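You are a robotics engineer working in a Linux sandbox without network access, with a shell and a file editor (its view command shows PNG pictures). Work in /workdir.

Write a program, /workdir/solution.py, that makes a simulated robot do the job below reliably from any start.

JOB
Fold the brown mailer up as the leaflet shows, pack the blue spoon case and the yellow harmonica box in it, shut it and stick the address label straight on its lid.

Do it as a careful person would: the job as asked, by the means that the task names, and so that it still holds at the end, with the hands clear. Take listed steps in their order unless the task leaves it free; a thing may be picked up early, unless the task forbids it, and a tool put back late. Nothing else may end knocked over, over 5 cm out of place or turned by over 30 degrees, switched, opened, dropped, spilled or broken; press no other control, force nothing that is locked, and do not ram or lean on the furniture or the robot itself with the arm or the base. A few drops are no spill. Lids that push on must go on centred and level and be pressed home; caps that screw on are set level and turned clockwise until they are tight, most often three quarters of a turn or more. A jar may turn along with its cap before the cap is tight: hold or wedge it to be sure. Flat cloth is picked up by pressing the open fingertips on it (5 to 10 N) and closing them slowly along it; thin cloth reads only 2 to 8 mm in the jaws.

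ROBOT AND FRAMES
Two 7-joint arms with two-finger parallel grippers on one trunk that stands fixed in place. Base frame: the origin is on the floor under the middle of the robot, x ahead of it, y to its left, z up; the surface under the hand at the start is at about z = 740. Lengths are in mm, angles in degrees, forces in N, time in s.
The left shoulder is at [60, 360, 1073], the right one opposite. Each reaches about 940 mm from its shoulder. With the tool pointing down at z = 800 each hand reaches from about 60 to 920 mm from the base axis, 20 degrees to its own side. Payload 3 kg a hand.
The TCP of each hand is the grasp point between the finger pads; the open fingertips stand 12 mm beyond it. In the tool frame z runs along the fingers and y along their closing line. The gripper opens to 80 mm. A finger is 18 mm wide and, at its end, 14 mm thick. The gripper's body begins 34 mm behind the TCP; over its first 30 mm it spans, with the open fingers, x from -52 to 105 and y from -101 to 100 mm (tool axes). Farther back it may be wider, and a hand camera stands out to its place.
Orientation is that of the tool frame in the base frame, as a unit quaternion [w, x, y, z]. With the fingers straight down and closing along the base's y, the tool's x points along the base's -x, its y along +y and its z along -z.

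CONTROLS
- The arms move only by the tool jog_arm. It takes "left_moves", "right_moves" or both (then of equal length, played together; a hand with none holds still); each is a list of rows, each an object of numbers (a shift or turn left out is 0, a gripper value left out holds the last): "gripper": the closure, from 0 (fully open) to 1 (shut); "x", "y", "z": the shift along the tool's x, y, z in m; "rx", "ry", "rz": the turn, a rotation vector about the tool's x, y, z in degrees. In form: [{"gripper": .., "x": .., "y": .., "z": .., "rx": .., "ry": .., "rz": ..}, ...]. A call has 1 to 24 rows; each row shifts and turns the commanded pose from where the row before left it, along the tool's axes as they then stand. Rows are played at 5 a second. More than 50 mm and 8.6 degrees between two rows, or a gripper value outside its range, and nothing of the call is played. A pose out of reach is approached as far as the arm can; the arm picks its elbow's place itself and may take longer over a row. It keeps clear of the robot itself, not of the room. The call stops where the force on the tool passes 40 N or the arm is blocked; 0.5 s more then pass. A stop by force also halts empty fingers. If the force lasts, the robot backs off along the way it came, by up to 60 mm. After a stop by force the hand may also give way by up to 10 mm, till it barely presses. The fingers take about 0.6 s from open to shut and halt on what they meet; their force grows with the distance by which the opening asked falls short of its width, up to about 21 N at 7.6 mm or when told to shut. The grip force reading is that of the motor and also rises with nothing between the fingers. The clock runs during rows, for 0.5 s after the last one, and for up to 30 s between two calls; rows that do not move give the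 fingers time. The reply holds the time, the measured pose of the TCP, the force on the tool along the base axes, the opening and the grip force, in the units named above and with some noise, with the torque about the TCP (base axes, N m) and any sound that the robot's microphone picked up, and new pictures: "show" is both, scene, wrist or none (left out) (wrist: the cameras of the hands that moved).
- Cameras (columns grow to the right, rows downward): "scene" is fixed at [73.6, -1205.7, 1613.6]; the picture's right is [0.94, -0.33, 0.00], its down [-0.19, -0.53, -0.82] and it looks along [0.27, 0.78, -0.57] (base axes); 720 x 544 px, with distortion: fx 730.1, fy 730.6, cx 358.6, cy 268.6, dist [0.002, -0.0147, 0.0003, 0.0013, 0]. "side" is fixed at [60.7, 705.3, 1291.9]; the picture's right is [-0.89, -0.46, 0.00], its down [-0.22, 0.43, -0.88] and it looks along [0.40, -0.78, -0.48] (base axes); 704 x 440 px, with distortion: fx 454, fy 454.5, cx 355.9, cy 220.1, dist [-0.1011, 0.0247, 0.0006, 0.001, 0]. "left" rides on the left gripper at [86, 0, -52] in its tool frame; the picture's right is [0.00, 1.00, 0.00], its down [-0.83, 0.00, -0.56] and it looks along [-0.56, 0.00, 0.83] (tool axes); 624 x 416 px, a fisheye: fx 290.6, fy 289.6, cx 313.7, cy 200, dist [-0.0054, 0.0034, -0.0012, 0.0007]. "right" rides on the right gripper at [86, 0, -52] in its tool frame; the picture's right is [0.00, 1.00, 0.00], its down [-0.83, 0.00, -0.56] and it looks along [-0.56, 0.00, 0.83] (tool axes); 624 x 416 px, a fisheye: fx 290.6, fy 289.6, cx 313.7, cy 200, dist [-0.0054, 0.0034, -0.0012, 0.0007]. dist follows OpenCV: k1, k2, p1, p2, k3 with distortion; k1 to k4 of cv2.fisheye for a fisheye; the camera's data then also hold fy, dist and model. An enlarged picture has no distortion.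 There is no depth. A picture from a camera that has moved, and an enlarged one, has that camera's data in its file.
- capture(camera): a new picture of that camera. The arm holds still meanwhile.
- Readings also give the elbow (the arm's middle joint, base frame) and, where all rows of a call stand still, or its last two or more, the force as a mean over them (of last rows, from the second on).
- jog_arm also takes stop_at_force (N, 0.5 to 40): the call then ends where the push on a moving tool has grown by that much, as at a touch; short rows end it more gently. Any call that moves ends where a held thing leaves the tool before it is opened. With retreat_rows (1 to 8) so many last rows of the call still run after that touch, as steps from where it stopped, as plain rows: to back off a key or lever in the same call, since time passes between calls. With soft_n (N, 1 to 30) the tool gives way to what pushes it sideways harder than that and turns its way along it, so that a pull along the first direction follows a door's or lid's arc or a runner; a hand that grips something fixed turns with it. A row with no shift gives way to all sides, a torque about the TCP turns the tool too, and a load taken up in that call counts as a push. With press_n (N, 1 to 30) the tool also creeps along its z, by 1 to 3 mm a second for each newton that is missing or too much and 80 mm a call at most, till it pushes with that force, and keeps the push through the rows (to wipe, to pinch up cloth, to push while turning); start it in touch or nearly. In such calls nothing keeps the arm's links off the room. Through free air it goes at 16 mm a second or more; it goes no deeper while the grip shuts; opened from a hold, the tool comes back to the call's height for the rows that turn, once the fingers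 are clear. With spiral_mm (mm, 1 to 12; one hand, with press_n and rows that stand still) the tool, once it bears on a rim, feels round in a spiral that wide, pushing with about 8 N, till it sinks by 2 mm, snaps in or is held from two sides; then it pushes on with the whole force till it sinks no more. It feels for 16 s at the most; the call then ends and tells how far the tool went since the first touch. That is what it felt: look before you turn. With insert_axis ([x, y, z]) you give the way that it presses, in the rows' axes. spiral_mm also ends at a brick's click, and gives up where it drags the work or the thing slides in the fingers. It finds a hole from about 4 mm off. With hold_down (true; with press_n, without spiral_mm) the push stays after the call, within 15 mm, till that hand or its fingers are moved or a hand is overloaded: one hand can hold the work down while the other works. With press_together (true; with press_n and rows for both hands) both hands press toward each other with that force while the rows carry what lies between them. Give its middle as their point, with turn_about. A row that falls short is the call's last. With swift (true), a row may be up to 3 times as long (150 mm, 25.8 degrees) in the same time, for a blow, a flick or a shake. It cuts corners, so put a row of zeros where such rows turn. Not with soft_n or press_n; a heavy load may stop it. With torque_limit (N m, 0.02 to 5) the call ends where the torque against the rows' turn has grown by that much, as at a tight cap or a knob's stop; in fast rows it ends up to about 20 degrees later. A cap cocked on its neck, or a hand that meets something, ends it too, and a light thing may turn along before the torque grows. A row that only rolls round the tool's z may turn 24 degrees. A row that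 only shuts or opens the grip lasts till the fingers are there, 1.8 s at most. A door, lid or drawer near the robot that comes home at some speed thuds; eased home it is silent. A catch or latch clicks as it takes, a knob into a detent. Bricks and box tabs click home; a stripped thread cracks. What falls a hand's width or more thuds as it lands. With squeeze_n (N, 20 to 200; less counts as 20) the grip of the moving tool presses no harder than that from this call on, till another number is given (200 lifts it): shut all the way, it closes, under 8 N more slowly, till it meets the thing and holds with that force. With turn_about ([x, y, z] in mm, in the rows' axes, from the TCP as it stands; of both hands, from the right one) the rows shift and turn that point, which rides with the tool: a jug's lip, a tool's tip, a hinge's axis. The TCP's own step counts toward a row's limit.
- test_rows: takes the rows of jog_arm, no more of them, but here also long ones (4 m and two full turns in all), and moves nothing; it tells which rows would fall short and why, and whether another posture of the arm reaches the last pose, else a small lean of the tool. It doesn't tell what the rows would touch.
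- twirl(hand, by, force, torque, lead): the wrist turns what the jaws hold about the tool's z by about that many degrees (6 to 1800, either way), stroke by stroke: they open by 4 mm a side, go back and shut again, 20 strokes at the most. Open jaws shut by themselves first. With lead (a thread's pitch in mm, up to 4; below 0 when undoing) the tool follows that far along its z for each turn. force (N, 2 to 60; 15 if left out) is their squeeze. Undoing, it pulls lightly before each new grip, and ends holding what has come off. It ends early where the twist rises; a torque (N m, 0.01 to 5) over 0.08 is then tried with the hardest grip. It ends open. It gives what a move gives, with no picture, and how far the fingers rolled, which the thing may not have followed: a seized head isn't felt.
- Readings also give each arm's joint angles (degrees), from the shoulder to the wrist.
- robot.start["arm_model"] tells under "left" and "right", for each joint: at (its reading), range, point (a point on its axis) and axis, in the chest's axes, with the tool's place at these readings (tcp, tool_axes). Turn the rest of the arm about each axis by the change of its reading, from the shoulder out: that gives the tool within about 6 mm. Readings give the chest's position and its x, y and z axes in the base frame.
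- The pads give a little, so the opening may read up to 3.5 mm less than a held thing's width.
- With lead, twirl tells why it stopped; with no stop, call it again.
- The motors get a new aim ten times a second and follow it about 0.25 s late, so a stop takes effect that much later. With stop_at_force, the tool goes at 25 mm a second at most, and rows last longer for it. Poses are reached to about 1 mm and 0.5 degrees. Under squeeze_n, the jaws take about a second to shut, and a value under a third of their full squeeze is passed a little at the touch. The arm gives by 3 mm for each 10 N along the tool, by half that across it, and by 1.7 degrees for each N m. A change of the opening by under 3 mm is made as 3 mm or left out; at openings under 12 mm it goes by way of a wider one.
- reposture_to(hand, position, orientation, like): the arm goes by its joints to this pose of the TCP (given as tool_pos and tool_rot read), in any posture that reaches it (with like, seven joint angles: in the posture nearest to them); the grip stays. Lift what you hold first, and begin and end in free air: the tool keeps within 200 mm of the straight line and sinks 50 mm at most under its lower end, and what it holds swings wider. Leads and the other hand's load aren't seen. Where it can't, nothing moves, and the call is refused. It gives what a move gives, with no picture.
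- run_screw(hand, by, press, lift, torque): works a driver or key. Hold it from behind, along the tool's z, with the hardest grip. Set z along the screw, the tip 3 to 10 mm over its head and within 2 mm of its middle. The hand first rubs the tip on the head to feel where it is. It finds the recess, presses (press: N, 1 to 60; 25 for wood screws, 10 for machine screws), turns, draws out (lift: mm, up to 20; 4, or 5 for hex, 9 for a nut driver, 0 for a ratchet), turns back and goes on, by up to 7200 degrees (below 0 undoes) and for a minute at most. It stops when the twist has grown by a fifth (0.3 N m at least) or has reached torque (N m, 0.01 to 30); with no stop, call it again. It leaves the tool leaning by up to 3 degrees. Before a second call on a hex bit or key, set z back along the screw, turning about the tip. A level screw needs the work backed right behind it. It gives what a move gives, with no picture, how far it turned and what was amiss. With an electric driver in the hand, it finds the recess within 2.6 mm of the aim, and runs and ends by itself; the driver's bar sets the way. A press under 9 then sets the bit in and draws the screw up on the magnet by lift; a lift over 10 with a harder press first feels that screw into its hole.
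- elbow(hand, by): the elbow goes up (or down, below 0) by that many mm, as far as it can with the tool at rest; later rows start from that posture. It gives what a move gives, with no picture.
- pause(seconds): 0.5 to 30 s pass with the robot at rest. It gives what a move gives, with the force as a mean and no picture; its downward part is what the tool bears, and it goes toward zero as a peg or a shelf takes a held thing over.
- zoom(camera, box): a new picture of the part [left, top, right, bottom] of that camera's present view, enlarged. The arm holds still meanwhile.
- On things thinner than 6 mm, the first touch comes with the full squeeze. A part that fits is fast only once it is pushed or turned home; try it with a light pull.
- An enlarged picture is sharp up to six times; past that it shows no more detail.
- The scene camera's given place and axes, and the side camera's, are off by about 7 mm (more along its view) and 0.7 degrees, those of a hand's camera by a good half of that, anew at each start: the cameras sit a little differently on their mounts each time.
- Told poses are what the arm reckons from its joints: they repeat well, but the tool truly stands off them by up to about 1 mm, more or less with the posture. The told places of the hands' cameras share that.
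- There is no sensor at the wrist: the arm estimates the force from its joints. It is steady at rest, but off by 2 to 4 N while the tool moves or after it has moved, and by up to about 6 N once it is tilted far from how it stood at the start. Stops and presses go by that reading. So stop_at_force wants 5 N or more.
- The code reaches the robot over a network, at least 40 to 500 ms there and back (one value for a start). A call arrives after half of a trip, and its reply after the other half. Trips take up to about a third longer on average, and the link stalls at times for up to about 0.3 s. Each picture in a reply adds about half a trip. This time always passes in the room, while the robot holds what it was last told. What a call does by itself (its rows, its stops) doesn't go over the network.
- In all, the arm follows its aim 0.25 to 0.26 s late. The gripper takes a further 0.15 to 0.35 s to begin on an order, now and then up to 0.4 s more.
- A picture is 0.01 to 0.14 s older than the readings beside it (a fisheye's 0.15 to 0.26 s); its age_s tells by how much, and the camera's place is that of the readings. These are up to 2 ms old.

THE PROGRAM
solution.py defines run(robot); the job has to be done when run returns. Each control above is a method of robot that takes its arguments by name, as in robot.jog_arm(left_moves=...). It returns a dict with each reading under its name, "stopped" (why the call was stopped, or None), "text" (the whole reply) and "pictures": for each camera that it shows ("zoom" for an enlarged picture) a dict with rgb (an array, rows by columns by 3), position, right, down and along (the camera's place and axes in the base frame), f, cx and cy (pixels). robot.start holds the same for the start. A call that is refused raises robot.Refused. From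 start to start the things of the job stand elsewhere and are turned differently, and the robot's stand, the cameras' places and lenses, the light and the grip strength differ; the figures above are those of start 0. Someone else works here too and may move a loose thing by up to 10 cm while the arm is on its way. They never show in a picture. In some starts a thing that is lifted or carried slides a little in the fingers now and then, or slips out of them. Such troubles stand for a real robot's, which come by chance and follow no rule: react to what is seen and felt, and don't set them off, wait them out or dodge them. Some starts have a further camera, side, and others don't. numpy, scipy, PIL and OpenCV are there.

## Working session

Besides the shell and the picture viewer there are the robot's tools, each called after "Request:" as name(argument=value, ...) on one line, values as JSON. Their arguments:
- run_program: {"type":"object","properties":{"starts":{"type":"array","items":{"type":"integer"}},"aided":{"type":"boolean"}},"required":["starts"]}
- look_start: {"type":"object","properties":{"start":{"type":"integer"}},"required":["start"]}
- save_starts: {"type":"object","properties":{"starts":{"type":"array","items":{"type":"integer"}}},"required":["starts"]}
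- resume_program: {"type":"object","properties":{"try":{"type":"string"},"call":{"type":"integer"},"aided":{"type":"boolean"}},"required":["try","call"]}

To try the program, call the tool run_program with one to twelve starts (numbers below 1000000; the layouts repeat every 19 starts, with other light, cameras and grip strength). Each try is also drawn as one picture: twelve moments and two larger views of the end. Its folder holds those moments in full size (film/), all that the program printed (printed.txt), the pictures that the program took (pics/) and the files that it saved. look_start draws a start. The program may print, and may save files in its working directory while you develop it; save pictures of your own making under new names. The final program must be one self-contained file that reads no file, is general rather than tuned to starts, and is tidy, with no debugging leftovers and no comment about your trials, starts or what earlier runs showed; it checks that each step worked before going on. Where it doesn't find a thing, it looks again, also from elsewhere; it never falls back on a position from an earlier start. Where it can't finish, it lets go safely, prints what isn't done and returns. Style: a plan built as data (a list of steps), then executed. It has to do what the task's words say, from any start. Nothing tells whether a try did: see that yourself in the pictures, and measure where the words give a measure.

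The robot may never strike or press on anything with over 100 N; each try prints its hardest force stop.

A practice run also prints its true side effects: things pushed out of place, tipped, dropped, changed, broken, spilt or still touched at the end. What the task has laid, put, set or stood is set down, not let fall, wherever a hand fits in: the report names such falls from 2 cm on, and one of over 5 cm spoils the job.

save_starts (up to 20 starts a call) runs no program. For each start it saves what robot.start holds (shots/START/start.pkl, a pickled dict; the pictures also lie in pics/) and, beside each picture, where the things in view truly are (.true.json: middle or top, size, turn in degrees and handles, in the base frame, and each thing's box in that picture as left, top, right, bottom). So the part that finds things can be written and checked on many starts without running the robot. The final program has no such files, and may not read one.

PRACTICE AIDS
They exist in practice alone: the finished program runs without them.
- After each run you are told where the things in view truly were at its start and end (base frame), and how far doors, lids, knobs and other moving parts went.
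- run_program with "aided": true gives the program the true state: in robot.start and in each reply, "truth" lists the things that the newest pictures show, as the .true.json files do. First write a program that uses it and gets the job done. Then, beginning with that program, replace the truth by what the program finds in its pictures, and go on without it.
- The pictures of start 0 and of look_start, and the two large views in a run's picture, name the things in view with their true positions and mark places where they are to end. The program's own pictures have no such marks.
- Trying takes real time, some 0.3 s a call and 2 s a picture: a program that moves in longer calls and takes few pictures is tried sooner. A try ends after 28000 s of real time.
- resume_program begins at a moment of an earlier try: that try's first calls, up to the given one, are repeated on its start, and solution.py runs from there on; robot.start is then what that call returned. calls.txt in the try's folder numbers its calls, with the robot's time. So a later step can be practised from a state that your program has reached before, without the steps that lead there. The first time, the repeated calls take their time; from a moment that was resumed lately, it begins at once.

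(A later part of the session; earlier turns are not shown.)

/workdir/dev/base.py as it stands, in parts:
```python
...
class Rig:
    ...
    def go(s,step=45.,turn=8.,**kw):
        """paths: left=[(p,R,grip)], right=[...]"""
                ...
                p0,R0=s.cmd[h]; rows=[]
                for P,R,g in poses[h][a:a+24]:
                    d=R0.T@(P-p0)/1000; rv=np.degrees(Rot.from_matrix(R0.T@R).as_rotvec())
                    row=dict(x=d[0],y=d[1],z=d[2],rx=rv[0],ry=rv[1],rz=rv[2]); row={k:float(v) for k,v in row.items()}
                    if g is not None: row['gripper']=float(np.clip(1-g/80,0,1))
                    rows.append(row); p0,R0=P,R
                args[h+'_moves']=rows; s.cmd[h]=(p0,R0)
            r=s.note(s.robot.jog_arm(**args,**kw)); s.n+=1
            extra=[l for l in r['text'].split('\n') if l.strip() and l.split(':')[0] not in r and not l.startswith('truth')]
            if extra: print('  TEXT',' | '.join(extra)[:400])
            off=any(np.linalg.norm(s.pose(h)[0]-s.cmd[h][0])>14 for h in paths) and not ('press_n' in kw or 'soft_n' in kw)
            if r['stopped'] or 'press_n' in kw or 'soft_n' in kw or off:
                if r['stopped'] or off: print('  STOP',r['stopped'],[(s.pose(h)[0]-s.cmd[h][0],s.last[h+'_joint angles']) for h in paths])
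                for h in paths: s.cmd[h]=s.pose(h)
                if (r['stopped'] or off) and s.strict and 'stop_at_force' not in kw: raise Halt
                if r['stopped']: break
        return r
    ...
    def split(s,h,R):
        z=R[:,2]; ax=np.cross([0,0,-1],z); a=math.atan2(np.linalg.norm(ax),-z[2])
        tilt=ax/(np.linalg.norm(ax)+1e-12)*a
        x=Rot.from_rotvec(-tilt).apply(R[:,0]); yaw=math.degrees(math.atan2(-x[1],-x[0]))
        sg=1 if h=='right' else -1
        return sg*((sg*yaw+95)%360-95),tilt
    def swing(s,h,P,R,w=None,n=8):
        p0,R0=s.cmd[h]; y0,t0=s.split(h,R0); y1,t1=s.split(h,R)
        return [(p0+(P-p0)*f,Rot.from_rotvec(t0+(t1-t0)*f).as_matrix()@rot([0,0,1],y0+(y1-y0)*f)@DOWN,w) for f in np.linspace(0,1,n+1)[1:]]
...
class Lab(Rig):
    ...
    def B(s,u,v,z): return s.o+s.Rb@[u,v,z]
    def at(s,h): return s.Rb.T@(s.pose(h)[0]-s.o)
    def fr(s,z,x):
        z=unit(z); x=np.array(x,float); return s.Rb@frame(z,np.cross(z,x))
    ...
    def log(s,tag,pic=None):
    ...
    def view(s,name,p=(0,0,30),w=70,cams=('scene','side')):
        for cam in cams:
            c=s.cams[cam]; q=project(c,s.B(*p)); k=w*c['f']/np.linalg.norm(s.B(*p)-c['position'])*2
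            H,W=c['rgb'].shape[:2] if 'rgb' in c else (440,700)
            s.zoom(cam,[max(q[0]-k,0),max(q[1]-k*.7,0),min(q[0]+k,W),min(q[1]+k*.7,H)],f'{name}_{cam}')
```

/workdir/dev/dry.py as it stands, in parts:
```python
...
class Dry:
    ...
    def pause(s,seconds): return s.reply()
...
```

Request:
run_program(starts=[6], aided=true)

```text
start 6: the program ran to its end; ended at 108 s after 39 calls; force stops 0; side effects: sold box is still touched; picture: runs/019_start6/film.png
truly, at the start (base frame, mm): brown mailer middle [393.0, -62.0, 741.0], turned -81.0 degrees; blue spoon case middle [615.0, 371.0, 756.0], turned 49.0 degrees; brown mailer inside top [397.0, -61.0, 743.0], turned -81.0 degrees; yellow harmonica box middle [552.0, 432.0, 757.0], turned 42.0 degrees; address label middle [463.0, -417.0, 815.0], turned -91.0 degrees; brown mailer right back ear middle [505.0, -174.0, 741.0], turned to 0.0 degrees (shut 90.0, open 0.0); brown mailer right lid wing middle [596.0, -143.0, 741.0], turned to 0.0 degrees (shut 90.0, open 0.0); brown mailer right outer wall middle [415.0, -193.0, 741.0], turned to 0.0 degrees (shut 90.0, open 0.0); brown mailer right wall top middle [420.0, -226.0, 741.0], turned to 0.0 degrees (shut 90.0, open 0.0); brown mailer back wall middle [485.0, -47.0, 741.0], turned to -0.0 degrees (shut 90.0, open 0.0); brown mailer right inner wall middle [425.0, -257.0, 741.0], turned to 0.0 degrees (shut 90.0, open 0.0); brown mailer lid middle [576.0, -31.0, 741.0], turned to 0.0 degrees (shut 90.0, open 0.0); brown mailer right front ear middle [323.0, -204.0, 741.0], turned to 0.0 degrees (shut 90.0, open 0.0); sold tray middle [584.0, 402.0, 745.0], turned 46.0 degrees; brown mailer tuck flap middle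 [663.0, -17.0, 741.0], turned to -0.0 degrees (shut 90.0, open 0.0); label feeder middle [499.0, -418.0, 777.0], turned -91.0 degrees
truly, at the end (base frame, mm): brown mailer middle [405.0, -60.0, 741.0], turned -86.0 degrees; blue spoon case middle [615.0, 371.0, 756.0], turned 49.0 degrees; brown mailer inside top [409.0, -59.0, 743.0], turned -86.0 degrees; yellow harmonica box middle [552.0, 432.0, 757.0], turned 42.0 degrees; address label middle [463.0, -417.0, 815.0], turned -91.0 degrees; brown mailer right outer wall middle [413.0, -192.0, 742.0], turned to 0.7 degrees (shut 90.0, open 0.0); brown mailer left front ear middle [306.0, 63.0, 749.0], turned to -0.1 degrees (shut 90.0, open 0.0); brown mailer front wall middle [313.0, -65.0, 750.0], turned to 16.1 degrees (shut 90.0, open 0.0); brown mailer right wall top middle [415.0, -225.0, 742.0], turned to 0.1 degrees (shut 90.0, open 0.0); brown mailer right back ear middle [505.0, -182.0, 742.0], turned to 1.2 degrees (shut 90.0, open 0.0); brown mailer back wall middle [498.0, -54.0, 742.0], turned to 0.0 degrees (shut 90.0, open 0.0); brown mailer right front ear middle [322.0, -194.0, 750.0], turned to 1.0 degrees (shut 90.0, open 0.0); brown mailer right inner wall middle [417.0, -258.0, 743.0], turned to -0.0 degrees (shut 90.0, open 0.0); brown mailer left outer wall middle [396.0, 73.0, 742.0], turned to 0.1 degrees (shut 90.0, open 0.0); brown mailer left wall top middle [394.0, 106.0, 742.0], turned to -0.1 degrees (shut 90.0, open 0.0); brown mailer right lid wing middle [598.0, -162.0, 742.0], turned to 1.3 degrees (shut 90.0, open 0.0)
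truly, parts that move: brown mailer right back ear turns from 90 (shut) to 0 (open) degrees: 0 at the start, 0 to 5.5 on the way, 1.2 at the end; brown mailer right lid wing turns from 90 (shut) to 0 (open) degrees: 0 at the start, 0 to 1.4 on the way, 1.3 at the end; brown mailer right outer wall turns from 90 (shut) to 0 (open) degrees: 0 at the start, 0 to 6 on the way, 0.7 at the end; brown mailer right wall top turns from 90 (shut) to 0 (open) degrees: 0 at the start, 0 to 0.1 on the way, 0.1 at the end; brown mailer back wall turns from 90 (shut) to 0 (open) degrees: -0 at the start, -0 to 1.4 on the way, 0 at the end; brown mailer right inner wall turns from 90 (shut) to 0 (open) degrees: 0 at the start, 0 to 0 on the way, -0 at the end; brown mailer lid turns from 90 (shut) to 0 (open) degrees: 0 at the start, 0 to 0 on the way, -0 at the end; brown mailer right front ear turns from 90 (shut) to 0 (open) degrees: 0 at the start, 0 to 3.9 on the way, 1 at the end
.  16.6] F[-2.7 -4.6 14.1] w0.0 g30 box[0. 0. 1.] -81 0 
[8] under      t=21 L[ -79.4 -123.2   -3. ] F[-1.7 -3.  -1.5] w0.0 g31 R[70.9 17.1 16.8] F[-0.9  0.2 12.5] w0.0 g30 box[0.9 5.9 1. ] -82 0 fwal=2
[10] up         t=24 L[ -79.3 -121.4   25.2] F[-1.7 -1.1 -3. ] w0.0 g31 R[70.5 17.5 18.8] F[-1.2 -0.  15.9] w0.0 g30 box[ 0.1  7.1 10. ] -83 5 rbear=5 rowal=5 bwal=1 rfear=4 fwal=12
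[12] in         t=26 L[ -81.3 -108.4   28. ] F[-4.6 -7.9 -2. ] w0.0 g31 R[71.4 20.3 18.7] F[ 0.9  7.4 14.4] w0.0 g30 box[ 1.2 14.  11. ] -86 5 fwal=16
[14] 55         t=28 L[ -78.8 -104.9   48.6] F[-0.6 -0.5 -3.5] w0.0 g31 R[71.4 19.9 19.8] F[ 1.9  5.1 17.8] w0.0 g30 box[ 1.2 14.  13. ] -86 6 rbear=6 rowal=6 bwal=1 rfear=2 fwal=31
[16] top60      t=33 L[ -79.1 -101.5   51.2] F[-3.  -1.9 -4.2] w0.0 g31 R[71.1 19.6 19.4] F[ 1.4  5.4 17.2] w0.0 g31 box[ 0.2 14.1 11. ] -86 5 rbear=5 rowal=5 rfear=1 fwal=37
[18] back25     t=37 L[ -78.4 -118.8   32.1] F[-0.1  0.5  0.2] w0.0 g31 R[70.8 18.  16.8] F[ 0.6  4.3 11.3] w0.0 g31 box[-0.1 12.2  1. ] -86 0 rbear=1 rlwin=1 rowal=1 bwal=0 fwal=16
[19] wait       t=37 L[ -78.4 -118.8   32.1] F[-0.1  0.5  0.2] w0.0 g31 R[70.8 18.  16.8] F[ 0.6  4.3 11.3] w0.0 g31 box[-0.1 12.2  1. ] -86 0 
[21] top90      t=52 L[-78.6 -79.   58.8] F[ 1.6  0.4 -0.5] w0.0 g31 R[70.7 17.6 16.9] F[ 0.3  2.8 11.8] w0.0 g30 box[-0.1 12.2  1. ] -86 0 
[23] back35     t=57 L[ -78.8 -114.7   39. ] F[-0.6 -0.6  0.4] w0.0 g31 R[70.7 17.5 16.8] F[ 0.3  2.6 11.8] w0.0 g30 box[-0.1 12.2  1. ] -86 0 
[24] wait       t=57 L[ -78.8 -114.7   39. ] F[-0.6 -0.6  0.4] w0.0 g31 R[70.7 17.5 16.8] F[ 0.3  2.6 11.8] w0.0 g30 box[-0.1 12.2  1. ] -86 0 
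[26] top120     t=72 L[-79.3 -55.8  53.3] F[ 0.3 -0.  -0.1] w0.0 g31 R[70.5 17.1 16.8] F[ 0.2  1.6 12.1] w0.0 g30 box[-0.1 12.2  1. ] -86 0 
[28] back45     t=76 L[ -79.3 -110.    45.2] F[-0.   0.6  0.7] w0.0 g30 R[70.5 17.1 16.8] F[ 0.   1.5 12.2] w0.0 g31 box[-0.1 12.2  1. ] -86 0 
[29] wait       t=76 L[ -79.3 -110.    45.2] F[-0.   0.6  0.7] w0.0 g30 R[70.5 17.1 16.8] F[ 0.   1.5 12.2] w0.0 g31 box[-0.1 12.2  1. ] -86 0 
[31] top145     t=92 L[-79.3 -41.1  41.6] F[ 0.2 -0.   0.7] w0.0 g31 R[70.5 16.8 16.8] F[-0.1  1.  12.2] w0.0 g31 box[-0.1 12.2  1. ] -86 0 
[33] back60     t=96 L[ -79.1 -100.6   52.5] F[0.8 0.3 1.1] w0.0 g31 R[70.5 16.7 16.8] F[-0.3  1.  12.3] w0.0 g30 box[-0.1 12.2  1. ] -86 0 
[34] wait       t=96 L[ -79.1 -100.6   52.5] F[0.8 0.3 1.1] w0.0 g31 R[70.5 16.7 16.8] F[-0.3  1.  12.3] w0.0 g30 box[-0.1 12.2  1. ] -86 0
```

```bash
cd /workdir; cat > dev/e4.py <<'E'
def run(robot):
    g=Lab(robot); B=g.B; g.cams=robot.start['pictures']
    t=math.radians(35)
    RL=g.fr([.3,math.sin(t),-math.cos(t)],[0,1,1]); RR=g.fr([0,0,-1],[0,1,0])
    T=lambda v,z,u=-80,s=0: B(u,v,z)-RL@[9,0,12-s]
    def A(th,r=45):
        a=math.radians(th); s=14 if th<55 else 0; r=59 if th<55 else 45
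        return T(-64-r*math.cos(a)-1.4*math.sin(a),1.4+r*math.sin(a)-1.4*math.cos(a),s=s)
    def hold(v):
        g.go(right=[(B(55,v,22),RR),(B(55,v,17),RR)])
        g.go(right=[(B(55,v,7.5),RR)],step=.6); g.log('hold')
    g.go(right=g.swing('right',B(55,-30,200),RR,80)); hold(-30)
    g.go(left=g.swing('left',A(0)+B(0,-20,150)-g.o,RL,0)+[(A(0)+B(0,-10,0)-g.o,RL)]); g.log('out','scene')
    g.go(left=[(A(0)+B(0,-1,0)-g.o,RL),(A(0),RL)],step=2); g.log('at','scene')
    last=0
    for top,back in ((25,8),(50,15),(75,30),(100,45),(120,60),(140,60)):
        if top==100: g.go(right=[(B(55,-30,25),RR)]); hold(20)
        g.go(left=[(A(a),RL) for a in np.linspace(last,top,12)]+[(None,None)]*3); g.log(f'top{top}','scene')
        g.go(left=[(A(a),RL) for a in np.linspace(top,back,12)]+[(None,None)]*3); g.log(f'back{back}','scene')
        robot.pause(seconds=10); g.log('wait','scene')
        last=back
    g.view('b',(0,-40,30),cams=('scene',))
E
cat dev/base.py dev/e4.py > solution.py; python3 dev/dry.py 6 -v | grep DRY| cut -c1-170 | head -30
```

```text
  DRY 1 {'right': array([  40.,  -14.,   -3.,  156.,   -1.,   38., -151.])} 242 ('hand2', 'hand')
  DRY 2 {'right': array([  39.,   21.,   -1.,  154.,    4.,    5., -155.])} 269 ('hand2', 'hand')
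  DRY 3 {'right': array([  39.,   23.,   -1.,  154.,    4.,    4., -155.])} 307 ('hand2', 'w6')
  DRY gap 4 (np.float64(-12.207132666830937), 'hand2', 'wrist')
  DRY 4 {'left': array([-14., -36.,  86., 164., -46.,  -4., -55.])} -12 ('hand2', 'wrist')
  DRY gap 5 (np.float64(9.843673108510828), 'hand2', 'wrist')
  DRY 5 {'left': array([-38., -68., 121., 154., -31., -29., -42.])} 10 ('hand2', 'wrist')
  DRY 6 {'left': array([-39., -69., 121., 154., -32., -30., -42.])} 39 ('cam', 'hand')
  DRY 7 {'left': array([-39., -65., 117., 156., -35., -29., -44.])} 37 ('cam', 'hand')
  DRY 8 {'left': array([-39., -67., 119., 155., -32., -30., -43.])} 37 ('cam', 'hand')
  DRY 9 {'left': array([-40., -62., 113., 157., -37., -29., -46.])} 29 ('hand', 'wrist')
  DRY 10 {'left': array([-39., -66., 118., 155., -33., -29., -43.])} 29 ('hand', 'wrist')
  DRY gap 11 (np.float64(20.384429333154742), 'hand', 'wrist')
  DRY 11 {'left': array([-42., -63., 111., 157., -39., -31., -48.])} 20 ('hand', 'wrist')
  DRY gap 12 (np.float64(20.384429333154742), 'hand', 'wrist')
  DRY 12 {'left': array([-39., -64., 116., 156., -35., -29., -45.])} 20 ('hand', 'wrist')
  DRY 13 {'right': array([  40.,   19.,   -1.,  155.,    4.,    6., -155.])} 35 ('cam', 'hand')
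  DRY 14 {'right': array([  37.,   24.,   -1.,  146.,    4.,   10., -157.])} 51 ('cam', 'hand')
  DRY 15 {'right': array([  36.,   26.,   -1.,  146.,    4.,    9., -157.])} 66 ('wrist', 'fore2')
  DRY gap 16 (np.float64(24.764331029763355), 'hand', 'wrist')
  DRY 16 {'left': array([-47., -62., 112., 157., -35., -32., -54.])} 25 ('hand', 'wrist')
  DRY gap 17 (np.float64(24.764331029763355), 'hand', 'wrist')
  DRY 17 {'left': array([-40., -61., 115., 157., -33., -28., -51.])} 25 ('hand', 'wrist')
  DRY gap 18 (np.float64(23.11841435981458), 'hand', 'wrist')
  DRY 18 {'left': array([-52., -59., 116., 156., -28., -32., -64.])} 23 ('hand', 'wrist')
  DRY gap 19 (np.float64(23.115881439919434), 'hand', 'wrist')
  DRY 19 {'left': array([-43., -57., 117., 159., -25., -28., -61.])} 23 ('hand', 'wrist')
  DRY gap 20 (np.float64(23.19331882295714), 'hand', 'wrist')
  DRY 20 {'left': array([-59., -55., 123., 156., -16., -33., -78.])} 23 ('hand', 'wrist')
  DRY gap 21 (np.float64(23.19331739263204), 'hand', 'wrist')
```

Request:
run_program(starts=[6], aided=true)

```text
start 6: the program crashed; ended at 17 s after 4 calls; force stops 0; side effects: sold box is still touched; sold box right side is still touched; picture: runs/020_start6/film.png
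truly, at the start (base frame, mm): brown mailer middle [393.0, -62.0, 741.0], turned -81.0 degrees; blue spoon case middle [615.0, 371.0, 756.0], turned 49.0 degrees; brown mailer inside top [397.0, -61.0, 743.0], turned -81.0 degrees; yellow harmonica box middle [552.0, 432.0, 757.0], turned 42.0 degrees; address label middle [463.0, -417.0, 815.0], turned -91.0 degrees; brown mailer right back ear middle [505.0, -174.0, 741.0], turned to 0.0 degrees (shut 90.0, open 0.0); brown mailer right lid wing middle [596.0, -143.0, 741.0], turned to 0.0 degrees (shut 90.0, open 0.0); brown mailer right outer wall middle [415.0, -193.0, 741.0], turned to 0.0 degrees (shut 90.0, open 0.0); brown mailer right wall top middle [420.0, -226.0, 741.0], turned to 0.0 degrees (shut 90.0, open 0.0); brown mailer back wall middle [485.0, -47.0, 741.0], turned to -0.0 degrees (shut 90.0, open 0.0); brown mailer right inner wall middle [425.0, -257.0, 741.0], turned to 0.0 degrees (shut 90.0, open 0.0); brown mailer lid middle [576.0, -31.0, 741.0], turned to 0.0 degrees (shut 90.0, open 0.0); brown mailer right front ear middle [323.0, -204.0, 741.0], turned to 0.0 degrees (shut 90.0, open 0.0); sold tray middle [584.0, 402.0, 745.0], turned 46.0 degrees; brown mailer tuck flap middle [663.0, -17.0, 741.0], turned to -0.0 degrees (shut 90.0, open 0.0); label feeder middle [499.0, -418.0, 777.0], turned -91.0 degrees
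truly, at the end (base frame, mm): brown mailer middle [393.0, -62.0, 741.0], turned -81.0 degrees; blue spoon case middle [615.0, 371.0, 756.0], turned 49.0 degrees; brown mailer inside top [397.0, -61.0, 743.0], turned -81.0 degrees; yellow harmonica box middle [552.0, 432.0, 757.0], turned 42.0 degrees; address label middle [463.0, -417.0, 815.0], turned -91.0 degrees; brown mailer front wall middle [301.0, -77.0, 741.0], turned to 0.0 degrees (shut 90.0, open 0.0); brown mailer right outer wall middle [415.0, -193.0, 741.0], turned to 0.0 degrees (shut 90.0, open 0.0); brown mailer right front ear middle [323.0, -204.0, 742.0], turned to 0.0 degrees (shut 90.0, open 0.0); brown mailer right wall top middle [420.0, -225.0, 742.0], turned to -0.0 degrees (shut 90.0, open 0.0); brown mailer back wall middle [485.0, -46.0, 742.0], turned to 0.0 degrees (shut 90.0, open 0.0); brown mailer right back ear middle [505.0, -173.0, 741.0], turned to 0.0 degrees (shut 90.0, open 0.0); brown mailer right inner wall middle [426.0, -257.0, 742.0], turned to -0.0 degrees (shut 90.0, open 0.0); brown mailer left front ear middle [281.0, 50.0, 742.0], turned to 0.0 degrees (shut 90.0, open 0.0); brown mailer left outer wall middle [371.0, 69.0, 742.0], turned to 0.0 degrees (shut 90.0, open 0.0); brown mailer left wall top middle [366.0, 102.0, 742.0], turned to -0.0 degrees (shut 90.0, open 0.0); brown mailer left inner wall middle [360.0, 134.0, 742.0], turned to -0.0 degrees (shut 90.0, open 0.0)
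truly, parts that move: brown mailer right back ear turns from 90 (shut) to 0 (open) degrees: 0 at the start, 0 to 0 on the way, 0 at the end; brown mailer right lid wing turns from 90 (shut) to 0 (open) degrees: 0 at the start, 0 to 0 on the way, 0 at the end; brown mailer right outer wall turns from 90 (shut) to 0 (open) degrees: 0 at the start, 0 to 0 on the way, 0 at the end; brown mailer right wall top turns from 90 (shut) to 0 (open) degrees: 0 at the start, 0 to 0 on the way, -0 at the end; brown mailer back wall turns from 90 (shut) to 0 (open) degrees: -0 at the start, -0 to -0 on the way, 0 at the end; brown mailer right inner wall turns from 90 (shut) to 0 (open) degrees: 0 at the start, 0 to 0 on the way, -0 at the end; brown mailer lid turns from 90 (shut) to 0 (open) degrees: 0 at the start, 0 to 0 on the way, 0 at the end; brown mailer right front ear turns from 90 (shut) to 0 (open) degrees: 0 at the start, 0 to 0 on the way, 0 at the end
[3] hold       t=11 L[-336.1  171.6  294.9] F[ 0.9 -0.  -0.8] w80.0 g0 R[ 54.6 -30.4  15.7] F[ 3.2 -5.1 23.4] w80.0 g0 box[0. 0. 1.] -81 0 
  STOP None [(array([37.3, 41.1, 20.2]), [49.0, -10.3, 5.6, 161.8, -88.3, 17.9, -16.3])]
Traceback (most recent call last):
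  File "solution.py", line 153, in run
    g.go(left=g.swing('left',A(0)+B(0,-20,150)-g.o,RL,0)+[(A(0)+B(0,-10,0)-g.o,RL)]); g.log('out','scene')
    ~~~~^^^^^^^^^^^^^^^^^^^^^^^^^^^^^^^^^^^^^^^^^^^^^^^^^^^^^^^^^^^^^^^^^^^^^^^^^^^^
  File "solution.py", line 65, in go
    if (r['stopped'] or off) and s.strict and 'stop_at_force' not in kw: raise Halt
                                                                         ^^^^^^^^^^
<run_path>.Halt
```

```bash
cd /workdir; python3 - <<'E'
s=open('dev/base.py').read()
s=s.replace("""            extra=[l for l in r['text'].split('\\n') if l.strip() and l.split(':')[0] not in r and not l.startswith('truth')]""","""            extra=[l for l in r['text'].split('\\n') if l.strip() and not l.startswith(('truth','time:','left_','right_','chest '))]""")
open('dev/base.py','w').write(s)
E
cat > dev/e5.py <<'E'
def run(robot):
    g=Lab(robot); B=g.B; g.cams=robot.start['pictures']
    S=lambda a: math.sin(math.radians(a)); C=lambda a: math.cos(math.radians(a))
    RR=g.fr([0,-S(35),-C(35)],[0,-1,1]); RL=lambda t: g.fr([0,S(t),-C(t)],[0,-1,0])
    Hd=lambda v,z:(B(0,v,z)-RR@[-9,0,12],RR,60)
    P=lambda v,z,t=0:(B(0,v,z)-RL(t)@[-9,0,12],RL(t),0)
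    g.go(right=g.swing('right',*Hd(10,120))+[Hd(10,12),Hd(10,7)],left=g.swing('left',*P(-127,120))+[P(-127,10),P(-127,3)])
    g.go(right=[Hd(10,-3)],left=[P(-127,-2)],step=.6); g.log('down','scene')
    g.go(right=[Hd(2,-3)],step=.7); g.log('drag','scene')
    g.go(left=[P(-124.5,.5)],step=.4); g.log('pre','scene')
    def A(th):
        r=np.interp(th,[0,50,75],[56.5,56.5,45]); t=np.interp(th,[0,8,35],[0,0,20])
        return P(-68-r*C(th),r*S(th)+np.interp(th,[0,5],[.5,0]),t)
    last=0
    for th in (3,8,15,25,35,50,75):
        g.go(left=[A(a) for a in np.linspace(last,th,7)[1:]]); g.log(f'th{th}','scene'); last=th
    g.view('a',(0,-40,30))
    Q=lambda th:P(-68-45*C(th),45*S(th),20)
    for top,back in ((75,35),(95,45),(110,55)):
        g.go(left=[Q(a) for a in np.linspace(last,top,12)]+[(None,None)]*3); g.log(f'top{top}','scene')
        g.go(left=[Q(a) for a in np.linspace(top,back,12)]+[(None,None)]*3); g.log(f'back{back}','scene')
        robot.pause(seconds=10); g.log('wait','scene')
        last=back
E
cat dev/base.py dev/e5.py > solution.py; python3 dev/dry.py 10 -v | grep DRY| cut -c1-170 | head -30
```

```text
  DRY 1 {'left': array([ 31.,  22.,  11., 154., -41.,   6.,  65.]), 'right': array([ 24.,  39.,  14., 113.,  24.,  52.,  36.])} 36 ('w7', 'cam')
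  DRY 2 {'left': array([ 33.,  23.,  10., 154., -42.,   5.,  66.]), 'right': array([ 24.,  41.,  14., 112.,  24.,  52.,  36.])} 36 ('w7', 'cam')
  DRY 3 {'right': array([ 24.,  40.,  15., 114.,  25.,  51.,  36.])} 30 ('w7', 'cam')
  DRY 4 {'left': array([ 32.,  22.,  11., 154., -41.,   6.,  65.])} 28 ('w7', 'cam')
  DRY 5 {'left': array([ 31.,  22.,  11., 154., -41.,   6.,  64.])} 28 ('w7', 'cam')
  DRY 6 {'left': array([ 30.,  21.,  13., 154., -40.,   7.,  63.])} 29 ('w7', 'cam')
  DRY 7 {'left': array([ 45.,  19.,  -2., 155., -52.,   2.,  76.])} 31 ('w7', 'cam')
  DRY gap 8 (np.float64(13.797936155666292), 'wrist', 'wrist')
  DRY 8 {'left': array([ 85.,  25., -42., 152., -78., -11., 108.])} 14 ('wrist', 'wrist')
  DRY gap 9 (np.float64(14.17838330449979), 'wrist', 'wrist')
  DRY 9 {'left': array([113.,  41., -64., 157., -59., -27., 102.])} 14 ('wrist', 'wrist')
  DRY 10 {'left': array([111.,  37., -65., 156., -63., -23., 103.])} 39 ('wrist', 'wrist')
  DRY gap 11 (np.float64(16.38773169083578), 'wrist', 'wrist')
  DRY 11 {'left': array([104.,  36., -61., 151., -67., -21., 104.])} 16 ('wrist', 'wrist')
  DRY gap 12 (np.float64(16.38773169083578), 'wrist', 'wrist')
  DRY 12 {'left': array([104.,  36., -61., 151., -67., -21., 104.])} 16 ('wrist', 'wrist')
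  DRY gap 13 (np.float64(16.38773169083578), 'wrist', 'wrist')
  DRY 13 {'left': array([110.,  43., -62., 155., -59., -27., 102.])} 16 ('wrist', 'wrist')
  DRY gap 14 (np.float64(1.837983056934604), 'wrist', 'fore2')
  DRY 14 {'left': array([ 99.,  34., -58., 148., -71., -19., 105.])} 2 ('wrist', 'fore2')
  DRY gap 15 (np.float64(1.837983056934604), 'wrist', 'fore2')
  DRY 15 {'left': array([109.,  41., -63., 154., -61., -26., 102.])} 2 ('wrist', 'fore2')
  DRY gap 16 (np.float64(-8.933900549946685), 'wrist', 'wrist')
  DRY 16 {'left': array([ 96.,  34., -56., 146., -72., -18., 106.])} -9 ('wrist', 'wrist')
  DRY gap 17 (np.float64(-8.933900549946685), 'wrist', 'wrist')
  DRY 17 {'left': array([108.,  39., -63., 154., -63., -24., 103.])} -9 ('wrist', 'wrist')
```

Request:
run_program(starts=[10], aided=true)

```text
start 10: the program crashed; ended at 16 s after 6 calls; force stops 1, the hardest at 40 N; side effects: sold box is still touched; picture: runs/021_start10/film.png
truly, at the start (base frame, mm): brown mailer middle [423.0, 22.0, 741.0], turned -108.0 degrees; blue spoon case middle [384.0, 392.0, 756.0], turned -146.0 degrees; brown mailer inside top [426.0, 20.0, 743.0], turned -108.0 degrees; yellow harmonica box middle [429.0, 317.0, 757.0], turned -153.0 degrees; address label middle [398.0, -409.0, 815.0], turned -118.0 degrees; sold tray middle [406.0, 354.0, 745.0], turned -149.0 degrees; mailer leaflet middle [856.0, -1.0, 873.0], turned -94.0 degrees; brown mailer tuck flap middle [683.0, -63.0, 741.0], turned to -0.0 degrees (shut 90.0, open 0.0); brown mailer right lid wing middle [566.0, -144.0, 741.0], turned to 0.0 degrees (shut 90.0, open 0.0); brown mailer left inner wall middle [484.0, 210.0, 741.0], turned to 0.0 degrees (shut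 90.0, open 0.0); brown mailer lid middle [599.0, -35.0, 741.0], turned to 0.0 degrees (shut 90.0, open 0.0); brown mailer left wall top middle [474.0, 179.0, 741.0], turned to 0.0 degrees (shut 90.0, open 0.0); brown mailer left outer wall middle [463.0, 148.0, 741.0], turned to 0.0 degrees (shut 90.0, open 0.0); brown mailer left front ear middle [374.0, 172.0, 741.0], turned to -0.0 degrees (shut 90.0, open 0.0); brown mailer right back ear middle [471.0, -129.0, 741.0], turned to 0.0 degrees (shut 90.0, open 0.0); brown mailer back wall middle [512.0, -7.0, 741.0], turned to -0.0 degrees (shut 90.0, open 0.0)
truly, at the end (base frame, mm): brown mailer middle [420.0, 23.0, 741.0], turned -108.0 degrees; blue spoon case middle [384.0, 392.0, 756.0], turned -146.0 degrees; brown mailer inside top [424.0, 22.0, 743.0], turned -108.0 degrees; yellow harmonica box middle [429.0, 317.0, 757.0], turned -153.0 degrees; address label middle [398.0, -409.0, 815.0], turned -118.0 degrees; brown mailer front wall middle [331.0, 52.0, 741.0], turned to 0.0 degrees (shut 90.0, open 0.0); brown mailer back wall middle [509.0, -6.0, 742.0], turned to 0.0 degrees (shut 90.0, open 0.0); brown mailer left outer wall middle [461.0, 150.0, 742.0], turned to 0.0 degrees (shut 90.0, open 0.0); brown mailer right front ear middle [292.0, -71.0, 742.0], turned to 0.0 degrees (shut 90.0, open 0.0); brown mailer right outer wall middle [379.0, -103.0, 742.0], turned to 0.0 degrees (shut 90.0, open 0.0); brown mailer left front ear middle [372.0, 174.0, 742.0], turned to 0.0 degrees (shut 90.0, open 0.0); brown mailer left back ear middle [547.0, 117.0, 742.0], turned to 0.0 degrees (shut 90.0, open 0.0); brown mailer right back ear middle [468.0, -127.0, 742.0], turned to 0.0 degrees (shut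 90.0, open 0.0); brown mailer left wall top middle [471.0, 181.0, 742.0], turned to -0.0 degrees (shut 90.0, open 0.0); brown mailer right wall top middle [369.0, -135.0, 742.0], turned to -0.0 degrees (shut 90.0, open 0.0); brown mailer lid middle [596.0, -34.0, 742.0], turned to -0.0 degrees (shut 90.0, open 0.0)
truly, parts that move: brown mailer tuck flap turns from 90 (shut) to 0 (open) degrees: -0 at the start, -0 to -0 on the way, -0 at the end; brown mailer right lid wing turns from 90 (shut) to 0 (open) degrees: 0 at the start, 0 to 0 on the way, 0 at the end; brown mailer left inner wall turns from 90 (shut) to 0 (open) degrees: 0 at the start, 0 to 0 on the way, 0 at the end; brown mailer lid turns from 90 (shut) to 0 (open) degrees: 0 at the start, 0 to 0 on the way, -0 at the end; brown mailer left wall top turns from 90 (shut) to 0 (open) degrees: 0 at the start, 0 to 0 on the way, -0 at the end; brown mailer left outer wall turns from 90 (shut) to 0 (open) degrees: 0 at the start, 0 to 0 on the way, 0 at the end; brown mailer left front ear turns from 90 (shut) to 0 (open) degrees: -0 at the start, -0 to -0 on the way, 0 at the end; brown mailer right back ear turns from 90 (shut) to 0 (open) degrees: 0 at the start, 0 to 0 on the way, 0 at the end
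  TEXT left joints allow a turn about the tool's z of: [300.0, -130.0] | right joints allow a turn about the tool's z of: [90.0, -290.0]
  TEXT left joints allow a turn about the tool's z of: [300.0, -130.0] | right joints allow a turn about the tool's z of: [90.0, -290.0]
[3] down       t=9 L[   0.4 -136.1   13.1] F[-0.6 -0.6  7. ] w0.0 g22 R[ 0.3  9.5 17.9] F[ 7.8 -0.5 18.8] w59.9 g0 box[0. 0. 1.] -108 0 
  TEXT right joints allow a turn about the tool's z of: [90.0, -300.0]
[5] drag       t=13 L[   0.4 -136.1   13.1] F[-0.4 -1.1  7.2] w0.0 g23 R[-0.4  6.1 17.9] F[ 2.8  6.5 15.6] w59.9 g0 box[-0.  -3.2  1. ] -108 0 
  TEXT left joints allow a turn about the tool's z of: [300.0, -130.0] | stops so far: 1, the hardest at 40 N | stopped in row 9 (left hand): the force on the tool passed its limit at 40 N (the readings are from after the stop); the commanded pose is now the measured one
  STOP stopped in row 9 (left hand): the force on the tool passed its limit at 40 N (the readings are from after the stop); the commanded pose is now the measured one [(array([-1.4,  0.1,  0.9]), [34.2, 21.7, 9.0, 154.2, -37.5, 5.5, 61.8])]
Traceback (most recent call last):
  File "solution.py", line 150, in run
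    g.go(left=[P(-124.5,.5)],step=.4); g.log('pre','scene')
    ~~~~^^^^^^^^^^^^^^^^^^^^^^^^^^^^^
  File "solution.py", line 65, in go
    if (r['stopped'] or off) and s.strict and 'stop_at_force' not in kw: raise Halt
                                                                         ^^^^^^^^^^
<run_path>.Halt
```

```bash
cd /workdir; python3 - <<'E'
s=open('dev/base.py').read()
s=s.replace("not l.startswith(('truth','time:','left_','right_','chest '))]","not l.startswith(('truth','time:','left_','right_','chest ','left joints','right joints','stops so far','stopped in'))]")
open('dev/base.py','w').write(s)
s=open('dev/e5.py').read()
s=s.replace("""    g.go(right=[Hd(2,-3)],step=.7); g.log('drag','scene')
    g.go(left=[P(-124.5,.5)],step=.4); g.log('pre','scene')
""","""    z0=g.at('left')[2]; zc=z0-12
    g.go(left=[P(-127,zc)],step=.6); g.log('up')
    while g.at('left')[2]<z0+.25:
        zc+=.3; g.go(left=[P(-127,zc)]); g.log('up%.1f'%zc)
    g.go(right=[Hd(4,-3)],step=.7); g.log('drag','scene')
    g.go(right=[Hd(-1,-3)],step=.7); g.log('drag','scene')
""")
s=s.replace("r=np.interp(th,[0,50,75],[56.5,56.5,45])","r=np.interp(th,[0,2,50,75],[59,57.5,57.5,45])").replace("np.interp(th,[0,5],[.5,0])","zc")
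open('dev/e5.py','w').write(s)
E
cat dev/base.py dev/e5.py > solution.py
```

```text
(no output)
```

Request:
run_program(starts=[10], aided=true)

```text
start 10: the program ran to its end; ended at 101 s after 43 calls; force stops 0; side effects: sold box is still touched; picture: runs/022_start10/film.png
truly, at the start (base frame, mm): brown mailer middle [423.0, 22.0, 741.0], turned -108.0 degrees; blue spoon case middle [384.0, 392.0, 756.0], turned -146.0 degrees; brown mailer inside top [426.0, 20.0, 743.0], turned -108.0 degrees; yellow harmonica box middle [429.0, 317.0, 757.0], turned -153.0 degrees; address label middle [398.0, -409.0, 815.0], turned -118.0 degrees; sold tray middle [406.0, 354.0, 745.0], turned -149.0 degrees; mailer leaflet middle [856.0, -1.0, 873.0], turned -94.0 degrees; brown mailer tuck flap middle [683.0, -63.0, 741.0], turned to -0.0 degrees (shut 90.0, open 0.0); brown mailer right lid wing middle [566.0, -144.0, 741.0], turned to 0.0 degrees (shut 90.0, open 0.0); brown mailer left inner wall middle [484.0, 210.0, 741.0], turned to 0.0 degrees (shut 90.0, open 0.0); brown mailer lid middle [599.0, -35.0, 741.0], turned to 0.0 degrees (shut 90.0, open 0.0); brown mailer left wall top middle [474.0, 179.0, 741.0], turned to 0.0 degrees (shut 90.0, open 0.0); brown mailer left outer wall middle [463.0, 148.0, 741.0], turned to 0.0 degrees (shut 90.0, open 0.0); brown mailer left front ear middle [374.0, 172.0, 741.0], turned to -0.0 degrees (shut 90.0, open 0.0); brown mailer right back ear middle [471.0, -129.0, 741.0], turned to 0.0 degrees (shut 90.0, open 0.0); brown mailer back wall middle [512.0, -7.0, 741.0], turned to -0.0 degrees (shut 90.0, open 0.0)
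truly, at the end (base frame, mm): brown mailer middle [417.0, 25.0, 741.0], turned -108.0 degrees; blue spoon case middle [384.0, 392.0, 756.0], turned -146.0 degrees; brown mailer inside top [421.0, 23.0, 743.0], turned -108.0 degrees; yellow harmonica box middle [429.0, 317.0, 757.0], turned -153.0 degrees; address label middle [398.0, -409.0, 815.0], turned -118.0 degrees; brown mailer front wall middle [328.0, 53.0, 743.0], turned to 2.5 degrees (shut 90.0, open 0.0); brown mailer back wall middle [506.0, -4.0, 741.0], turned to 0.0 degrees (shut 90.0, open 0.0); brown mailer right outer wall middle [376.0, -102.0, 742.0], turned to 0.0 degrees (shut 90.0, open 0.0); brown mailer left outer wall middle [458.0, 151.0, 742.0], turned to 0.0 degrees (shut 90.0, open 0.0); brown mailer left front ear middle [369.0, 175.0, 743.0], turned to -0.0 degrees (shut 90.0, open 0.0); brown mailer right front ear middle [290.0, -69.0, 743.0], turned to -0.0 degrees (shut 90.0, open 0.0); brown mailer right back ear middle [465.0, -126.0, 742.0], turned to 0.0 degrees (shut 90.0, open 0.0); brown mailer left back ear middle [544.0, 118.0, 742.0], turned to 0.0 degrees (shut 90.0, open 0.0); brown mailer right wall top middle [366.0, -133.0, 742.0], turned to -0.0 degrees (shut 90.0, open 0.0); brown mailer left wall top middle [468.0, 182.0, 742.0], turned to -0.0 degrees (shut 90.0, open 0.0); brown mailer lid middle [594.0, -33.0, 741.0], turned to -0.0 degrees (shut 90.0, open 0.0)
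truly, parts that move: brown mailer tuck flap turns from 90 (shut) to 0 (open) degrees: -0 at the start, -0 to -0 on the way, -0 at the end; brown mailer right lid wing turns from 90 (shut) to 0 (open) degrees: 0 at the start, 0 to 0 on the way, 0 at the end; brown mailer left inner wall turns from 90 (shut) to 0 (open) degrees: 0 at the start, 0 to 0 on the way, 0 at the end; brown mailer lid turns from 90 (shut) to 0 (open) degrees: 0 at the start, 0 to 0 on the way, -0 at the end; brown mailer left wall top turns from 90 (shut) to 0 (open) degrees: 0 at the start, 0 to 0 on the way, -0 at the end; brown mailer left outer wall turns from 90 (shut) to 0 (open) degrees: 0 at the start, 0 to 0 on the way, 0 at the end; brown mailer left front ear turns from 90 (shut) to 0 (open) degrees: -0 at the start, -0 to -0 on the way, -0 at the end; brown mailer right back ear turns from 90 (shut) to 0 (open) degrees: 0 at the start, 0 to 0 on the way, 0 at the end
 -1.   1. ] -108 0 
[9] drag       t=19 L[   0.5 -136.5   14.2] F[ 2.1 -1.   0.6] w0.0 g23 R[-0.6  2.9 18.1] F[ 1.4  8.1 13.1] w59.9 g0 box[-0.4 -5.4  1. ] -108 0 
[11] th3        t=21 L[   0.4 -136.5   16.2] F[ 0.1 -6.7  0. ] w0.0 g23 R[-0.6  2.9 18.1] F[ 1.4  8.  12.8] w59.9 g0 box[-0.4 -5.4  1. ] -108 0 fwal=2
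[13] th8        t=24 L[   0.  -136.    20.9] F[ 1.  -5.3 -2.2] w0.0 g23 R[-0.7  2.8 18.1] F[ 1.6  8.6 12.9] w59.9 g0 box[-0.4 -5.4  1. ] -108 0 fwal=7
[15] th15       t=27 L[   0.1 -135.8   26.7] F[ 0.6 -5.7 -1.9] w0.0 g22 R[-0.7  2.8 18.1] F[ 1.5  8.5 13.4] w59.9 g0 box[-0.4 -5.4  1. ] -108 0 fwal=13
[17] th25       t=29 L[   0.2 -132.    35.6] F[-0.  -0.9 -0.4] w0.0 g23 R[-0.5  2.2 18.1] F[ 4.2  5.3 17.9] w59.9 g0 box[-0.  -6.3  1. ] -108 0 fwal=2
[19] th35       t=32 L[   0.2 -128.7   42.4] F[-2.  -0.3 -0.4] w0.0 g23 R[-0.5  2.2 18. ] F[ 2.7  5.5 16.2] w59.9 g0 box[-0.  -6.3  1. ] -108 0 
[21] th50       t=35 L[  -0.3 -118.1   53.7] F[ 0.2 -0.8  1. ] w0.0 g23 R[-0.6  2.  17.9] F[ 2.5  5.3 15.9] w59.9 g0 box[-0.  -6.3  1. ] -108 0 
[23] th75       t=38 L[ -0.3 -92.8  53.1] F[-0.1 -1.5 -0.5] w0.0 g23 R[-0.6  2.  17.9] F[ 2.5  5.2 15.2] w59.9 g0 box[-0.  -6.3  1. ] -108 0 
[27] top75      t=44 L[ -0.  -92.8  51.8] F[ 0.6 -0.8 -0.6] w0.0 g22 R[-0.6  2.  17.9] F[ 2.   5.4 15.3] w59.9 g0 box[-0.  -6.3  1. ] -108 0 
[29] back35     t=48 L[  -0.1 -118.2   34.4] F[-1.3  1.1  0.3] w0.0 g23 R[-0.6  1.9 17.9] F[ 1.8  5.  15.3] w59.9 g0 box[-1.  -6.6  1. ] -108 0 
[30] wait       t=48 L[  -0.1 -118.2   34.4] F[-1.3  1.1  0.3] w0.0 g23 R[-0.6  1.9 17.9] F[ 1.8  5.  15.3] w59.9 g0 box[-1.  -6.6  1. ] -108 0 
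[32] top95      t=64 L[  0.3 -78.7  54.3] F[-0.2 -9.  -0.8] w0.0 g23 R[-0.6  2.2 18. ] F[ 2.8  7.6 16.4] w59.9 g0 box[-1.  -6.6  1. ] -108 0 
[34] back45     t=68 L[   0.2 -113.1   40.2] F[-0.2 -0.5  0. ] w0.0 g22 R[-0.7  1.8 17.9] F[ 3.5  5.  16.8] w59.9 g0 box[-1.  -6.6  1. ] -108 0 
[35] wait       t=68 L[   0.2 -113.1   40.2] F[-0.2 -0.5  0. ] w0.0 g22 R[-0.7  1.8 17.9] F[ 3.5  5.  16.8] w59.9 g0 box[-1.  -6.6  1. ] -108 0 
[37] top110     t=84 L[  2.1 -67.6  55. ] F[ -2.2 -21.8   1. ] w0.0 g23 R[ 1.4  8.6 18. ] F[ 4.4 20.  12.7] w59.9 g0 box[ 0.9 -2.9  1. ] -108 0 
[39] back55     t=89 L[  -0.6 -107.    45.5] F[-0.1 -0.1  1.6] w0.0 g23 R[-0.5  2.7 18.1] F[ 3.5  7.  14.8] w59.9 g0 box[-1.  -6.6  1. ] -108 0 
[40] wait       t=89 L[  -0.6 -107.    45.5] F[-0.1 -0.1  1.6] w0.0 g23 R[-0.5  2.7 18.1] F[ 3.5  7.  14.8] w59.9 g0 box[-1.  -6.6  1. ] -108 0
```

```bash
cd /workdir; head -8 runs/022_start10/printed.txt | cut -c1-150; python3 - <<'E'
s=open('dev/e5.py').read()
i=s.index("    def A(th):")
s=s[:i]+"""    def A(th):
        r=np.interp(th,[0,3,30],[58,55.5,55]); return P(-69.4-r*C(th)-2*S(th),r*S(th)+zc,0)
    last=0
    for th in (3,8,15,25,35):
        g.go(left=[A(a) for a in np.linspace(last,th,7)[1:]]); g.log(f'th{th}','scene'); last=th
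    g.go(left=[A(a) for a in np.linspace(35,14,7)[1:]]+[P(-135,14)]); g.log('rel','scene')
    g.go(left=[P(-135,12,20),P(-129,9,20)])
    def Q(th):
        if th>=70: return P(-69.4-45*C(th),45*S(th),20)
        return P(-69.4-59*C(th)+5*S(20),59*S(th)-5*C(20),20) if th<45 else P(-69.4-np.interp(th,[45,70],[54,45])*C(th),np.interp(th,[45,70],[54,45])*S(th),20)
    Q0=Q
    Q=lambda th:(lambda w:(w[0]+w[1]@[0,0,0],w[1],0))(Q0(th))
    last=15
    for top,back in ((50,22),(75,35),(95,45),(115,55),(135,70),(150,75)):
        if top==95: g.go(right=[Hd(2,10),Hd(45,10),Hd(45,6)]); g.go(right=[Hd(45,-3)],step=.6)
        g.go(left=[Q(a) for a in np.linspace(last,top,12)]+[(None,None)]*3); g.log(f'top{top}','scene')
        g.go(left=[Q(a) for a in np.linspace(top,back,12)]+[(None,None)]*3); g.log(f'back{back}','scene')
        if top in(95,150): robot.pause(seconds=20); g.log('wait','scene')
        last=back
    g.view('a',(0,-40,30))
"""
open('dev/e5.py','w').write(s)
E
cat dev/base.py dev/e5.py > solution.py
```

```text
[3] down       t=9 L[   0.4 -136.1   13.1] F[-0.6 -0.6  7. ] w0.0 g22 R[ 0.3  9.5 17.9] F[ 7.8 -0.5 18.8] w59.9 g0 box[0. 0. 1.] -108 0 
[4] up         t=12 L[   0.6 -136.4   13.1] F[0.6 0.3 1.6] w0.0 g23 R[ 0.2  9.5 17.9] F[ 7.9 -0.9 18.9] w59.9 g0 box[0. 0. 1.] -108 0 
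[5] up1.4      t=13 L[   0.6 -136.4   14.4] F[ 1.9 -0.2  0.8] w0.0 g23 R[ 0.2  9.5 17.9] F[ 7.6 -0.7 18.7] w59.9 g0 box[0. 0. 1.] -108 0 
[7] drag       t=16 L[   0.6 -136.3   14.3] F[ 1.8 -0.1  0.6] w0.0 g23 R[-0.2  8.  18. ] F[ 5.1  6.6 15.9] w59.9 g0 box[ 0.3 -1.   1. ] -108 0 
[9] drag       t=19 L[   0.5 -136.5   14.2] F[ 2.1 -1.   0.6] w0.0 g23 R[-0.6  2.9 18.1] F[ 1.4  8.1 13.1] w59.9 g0 box[-0.4 -5.4  1. ] -108 0 
[11] th3        t=21 L[   0.4 -136.5   16.2] F[ 0.1 -6.7  0. ] w0.0 g23 R[-0.6  2.9 18.1] F[ 1.4  8.  12.8] w59.9 g0 box[-0.4 -5.4  1. ] -108 0 fwal=2
[13] th8        t=24 L[   0.  -136.    20.9] F[ 1.  -5.3 -2.2] w0.0 g23 R[-0.7  2.8 18.1] F[ 1.6  8.6 12.9] w59.9 g0 box[-0.4 -5.4  1. ] -108 0 fwal=7
[15] th15       t=27 L[   0.1 -135.8   26.7] F[ 0.6 -5.7 -1.9] w0.0 g22 R[-0.7  2.8 18.1] F[ 1.5  8.5 13.4] w59.9 g0 box[-0.4 -5.4  1. ] -108 0 fwal=1
```

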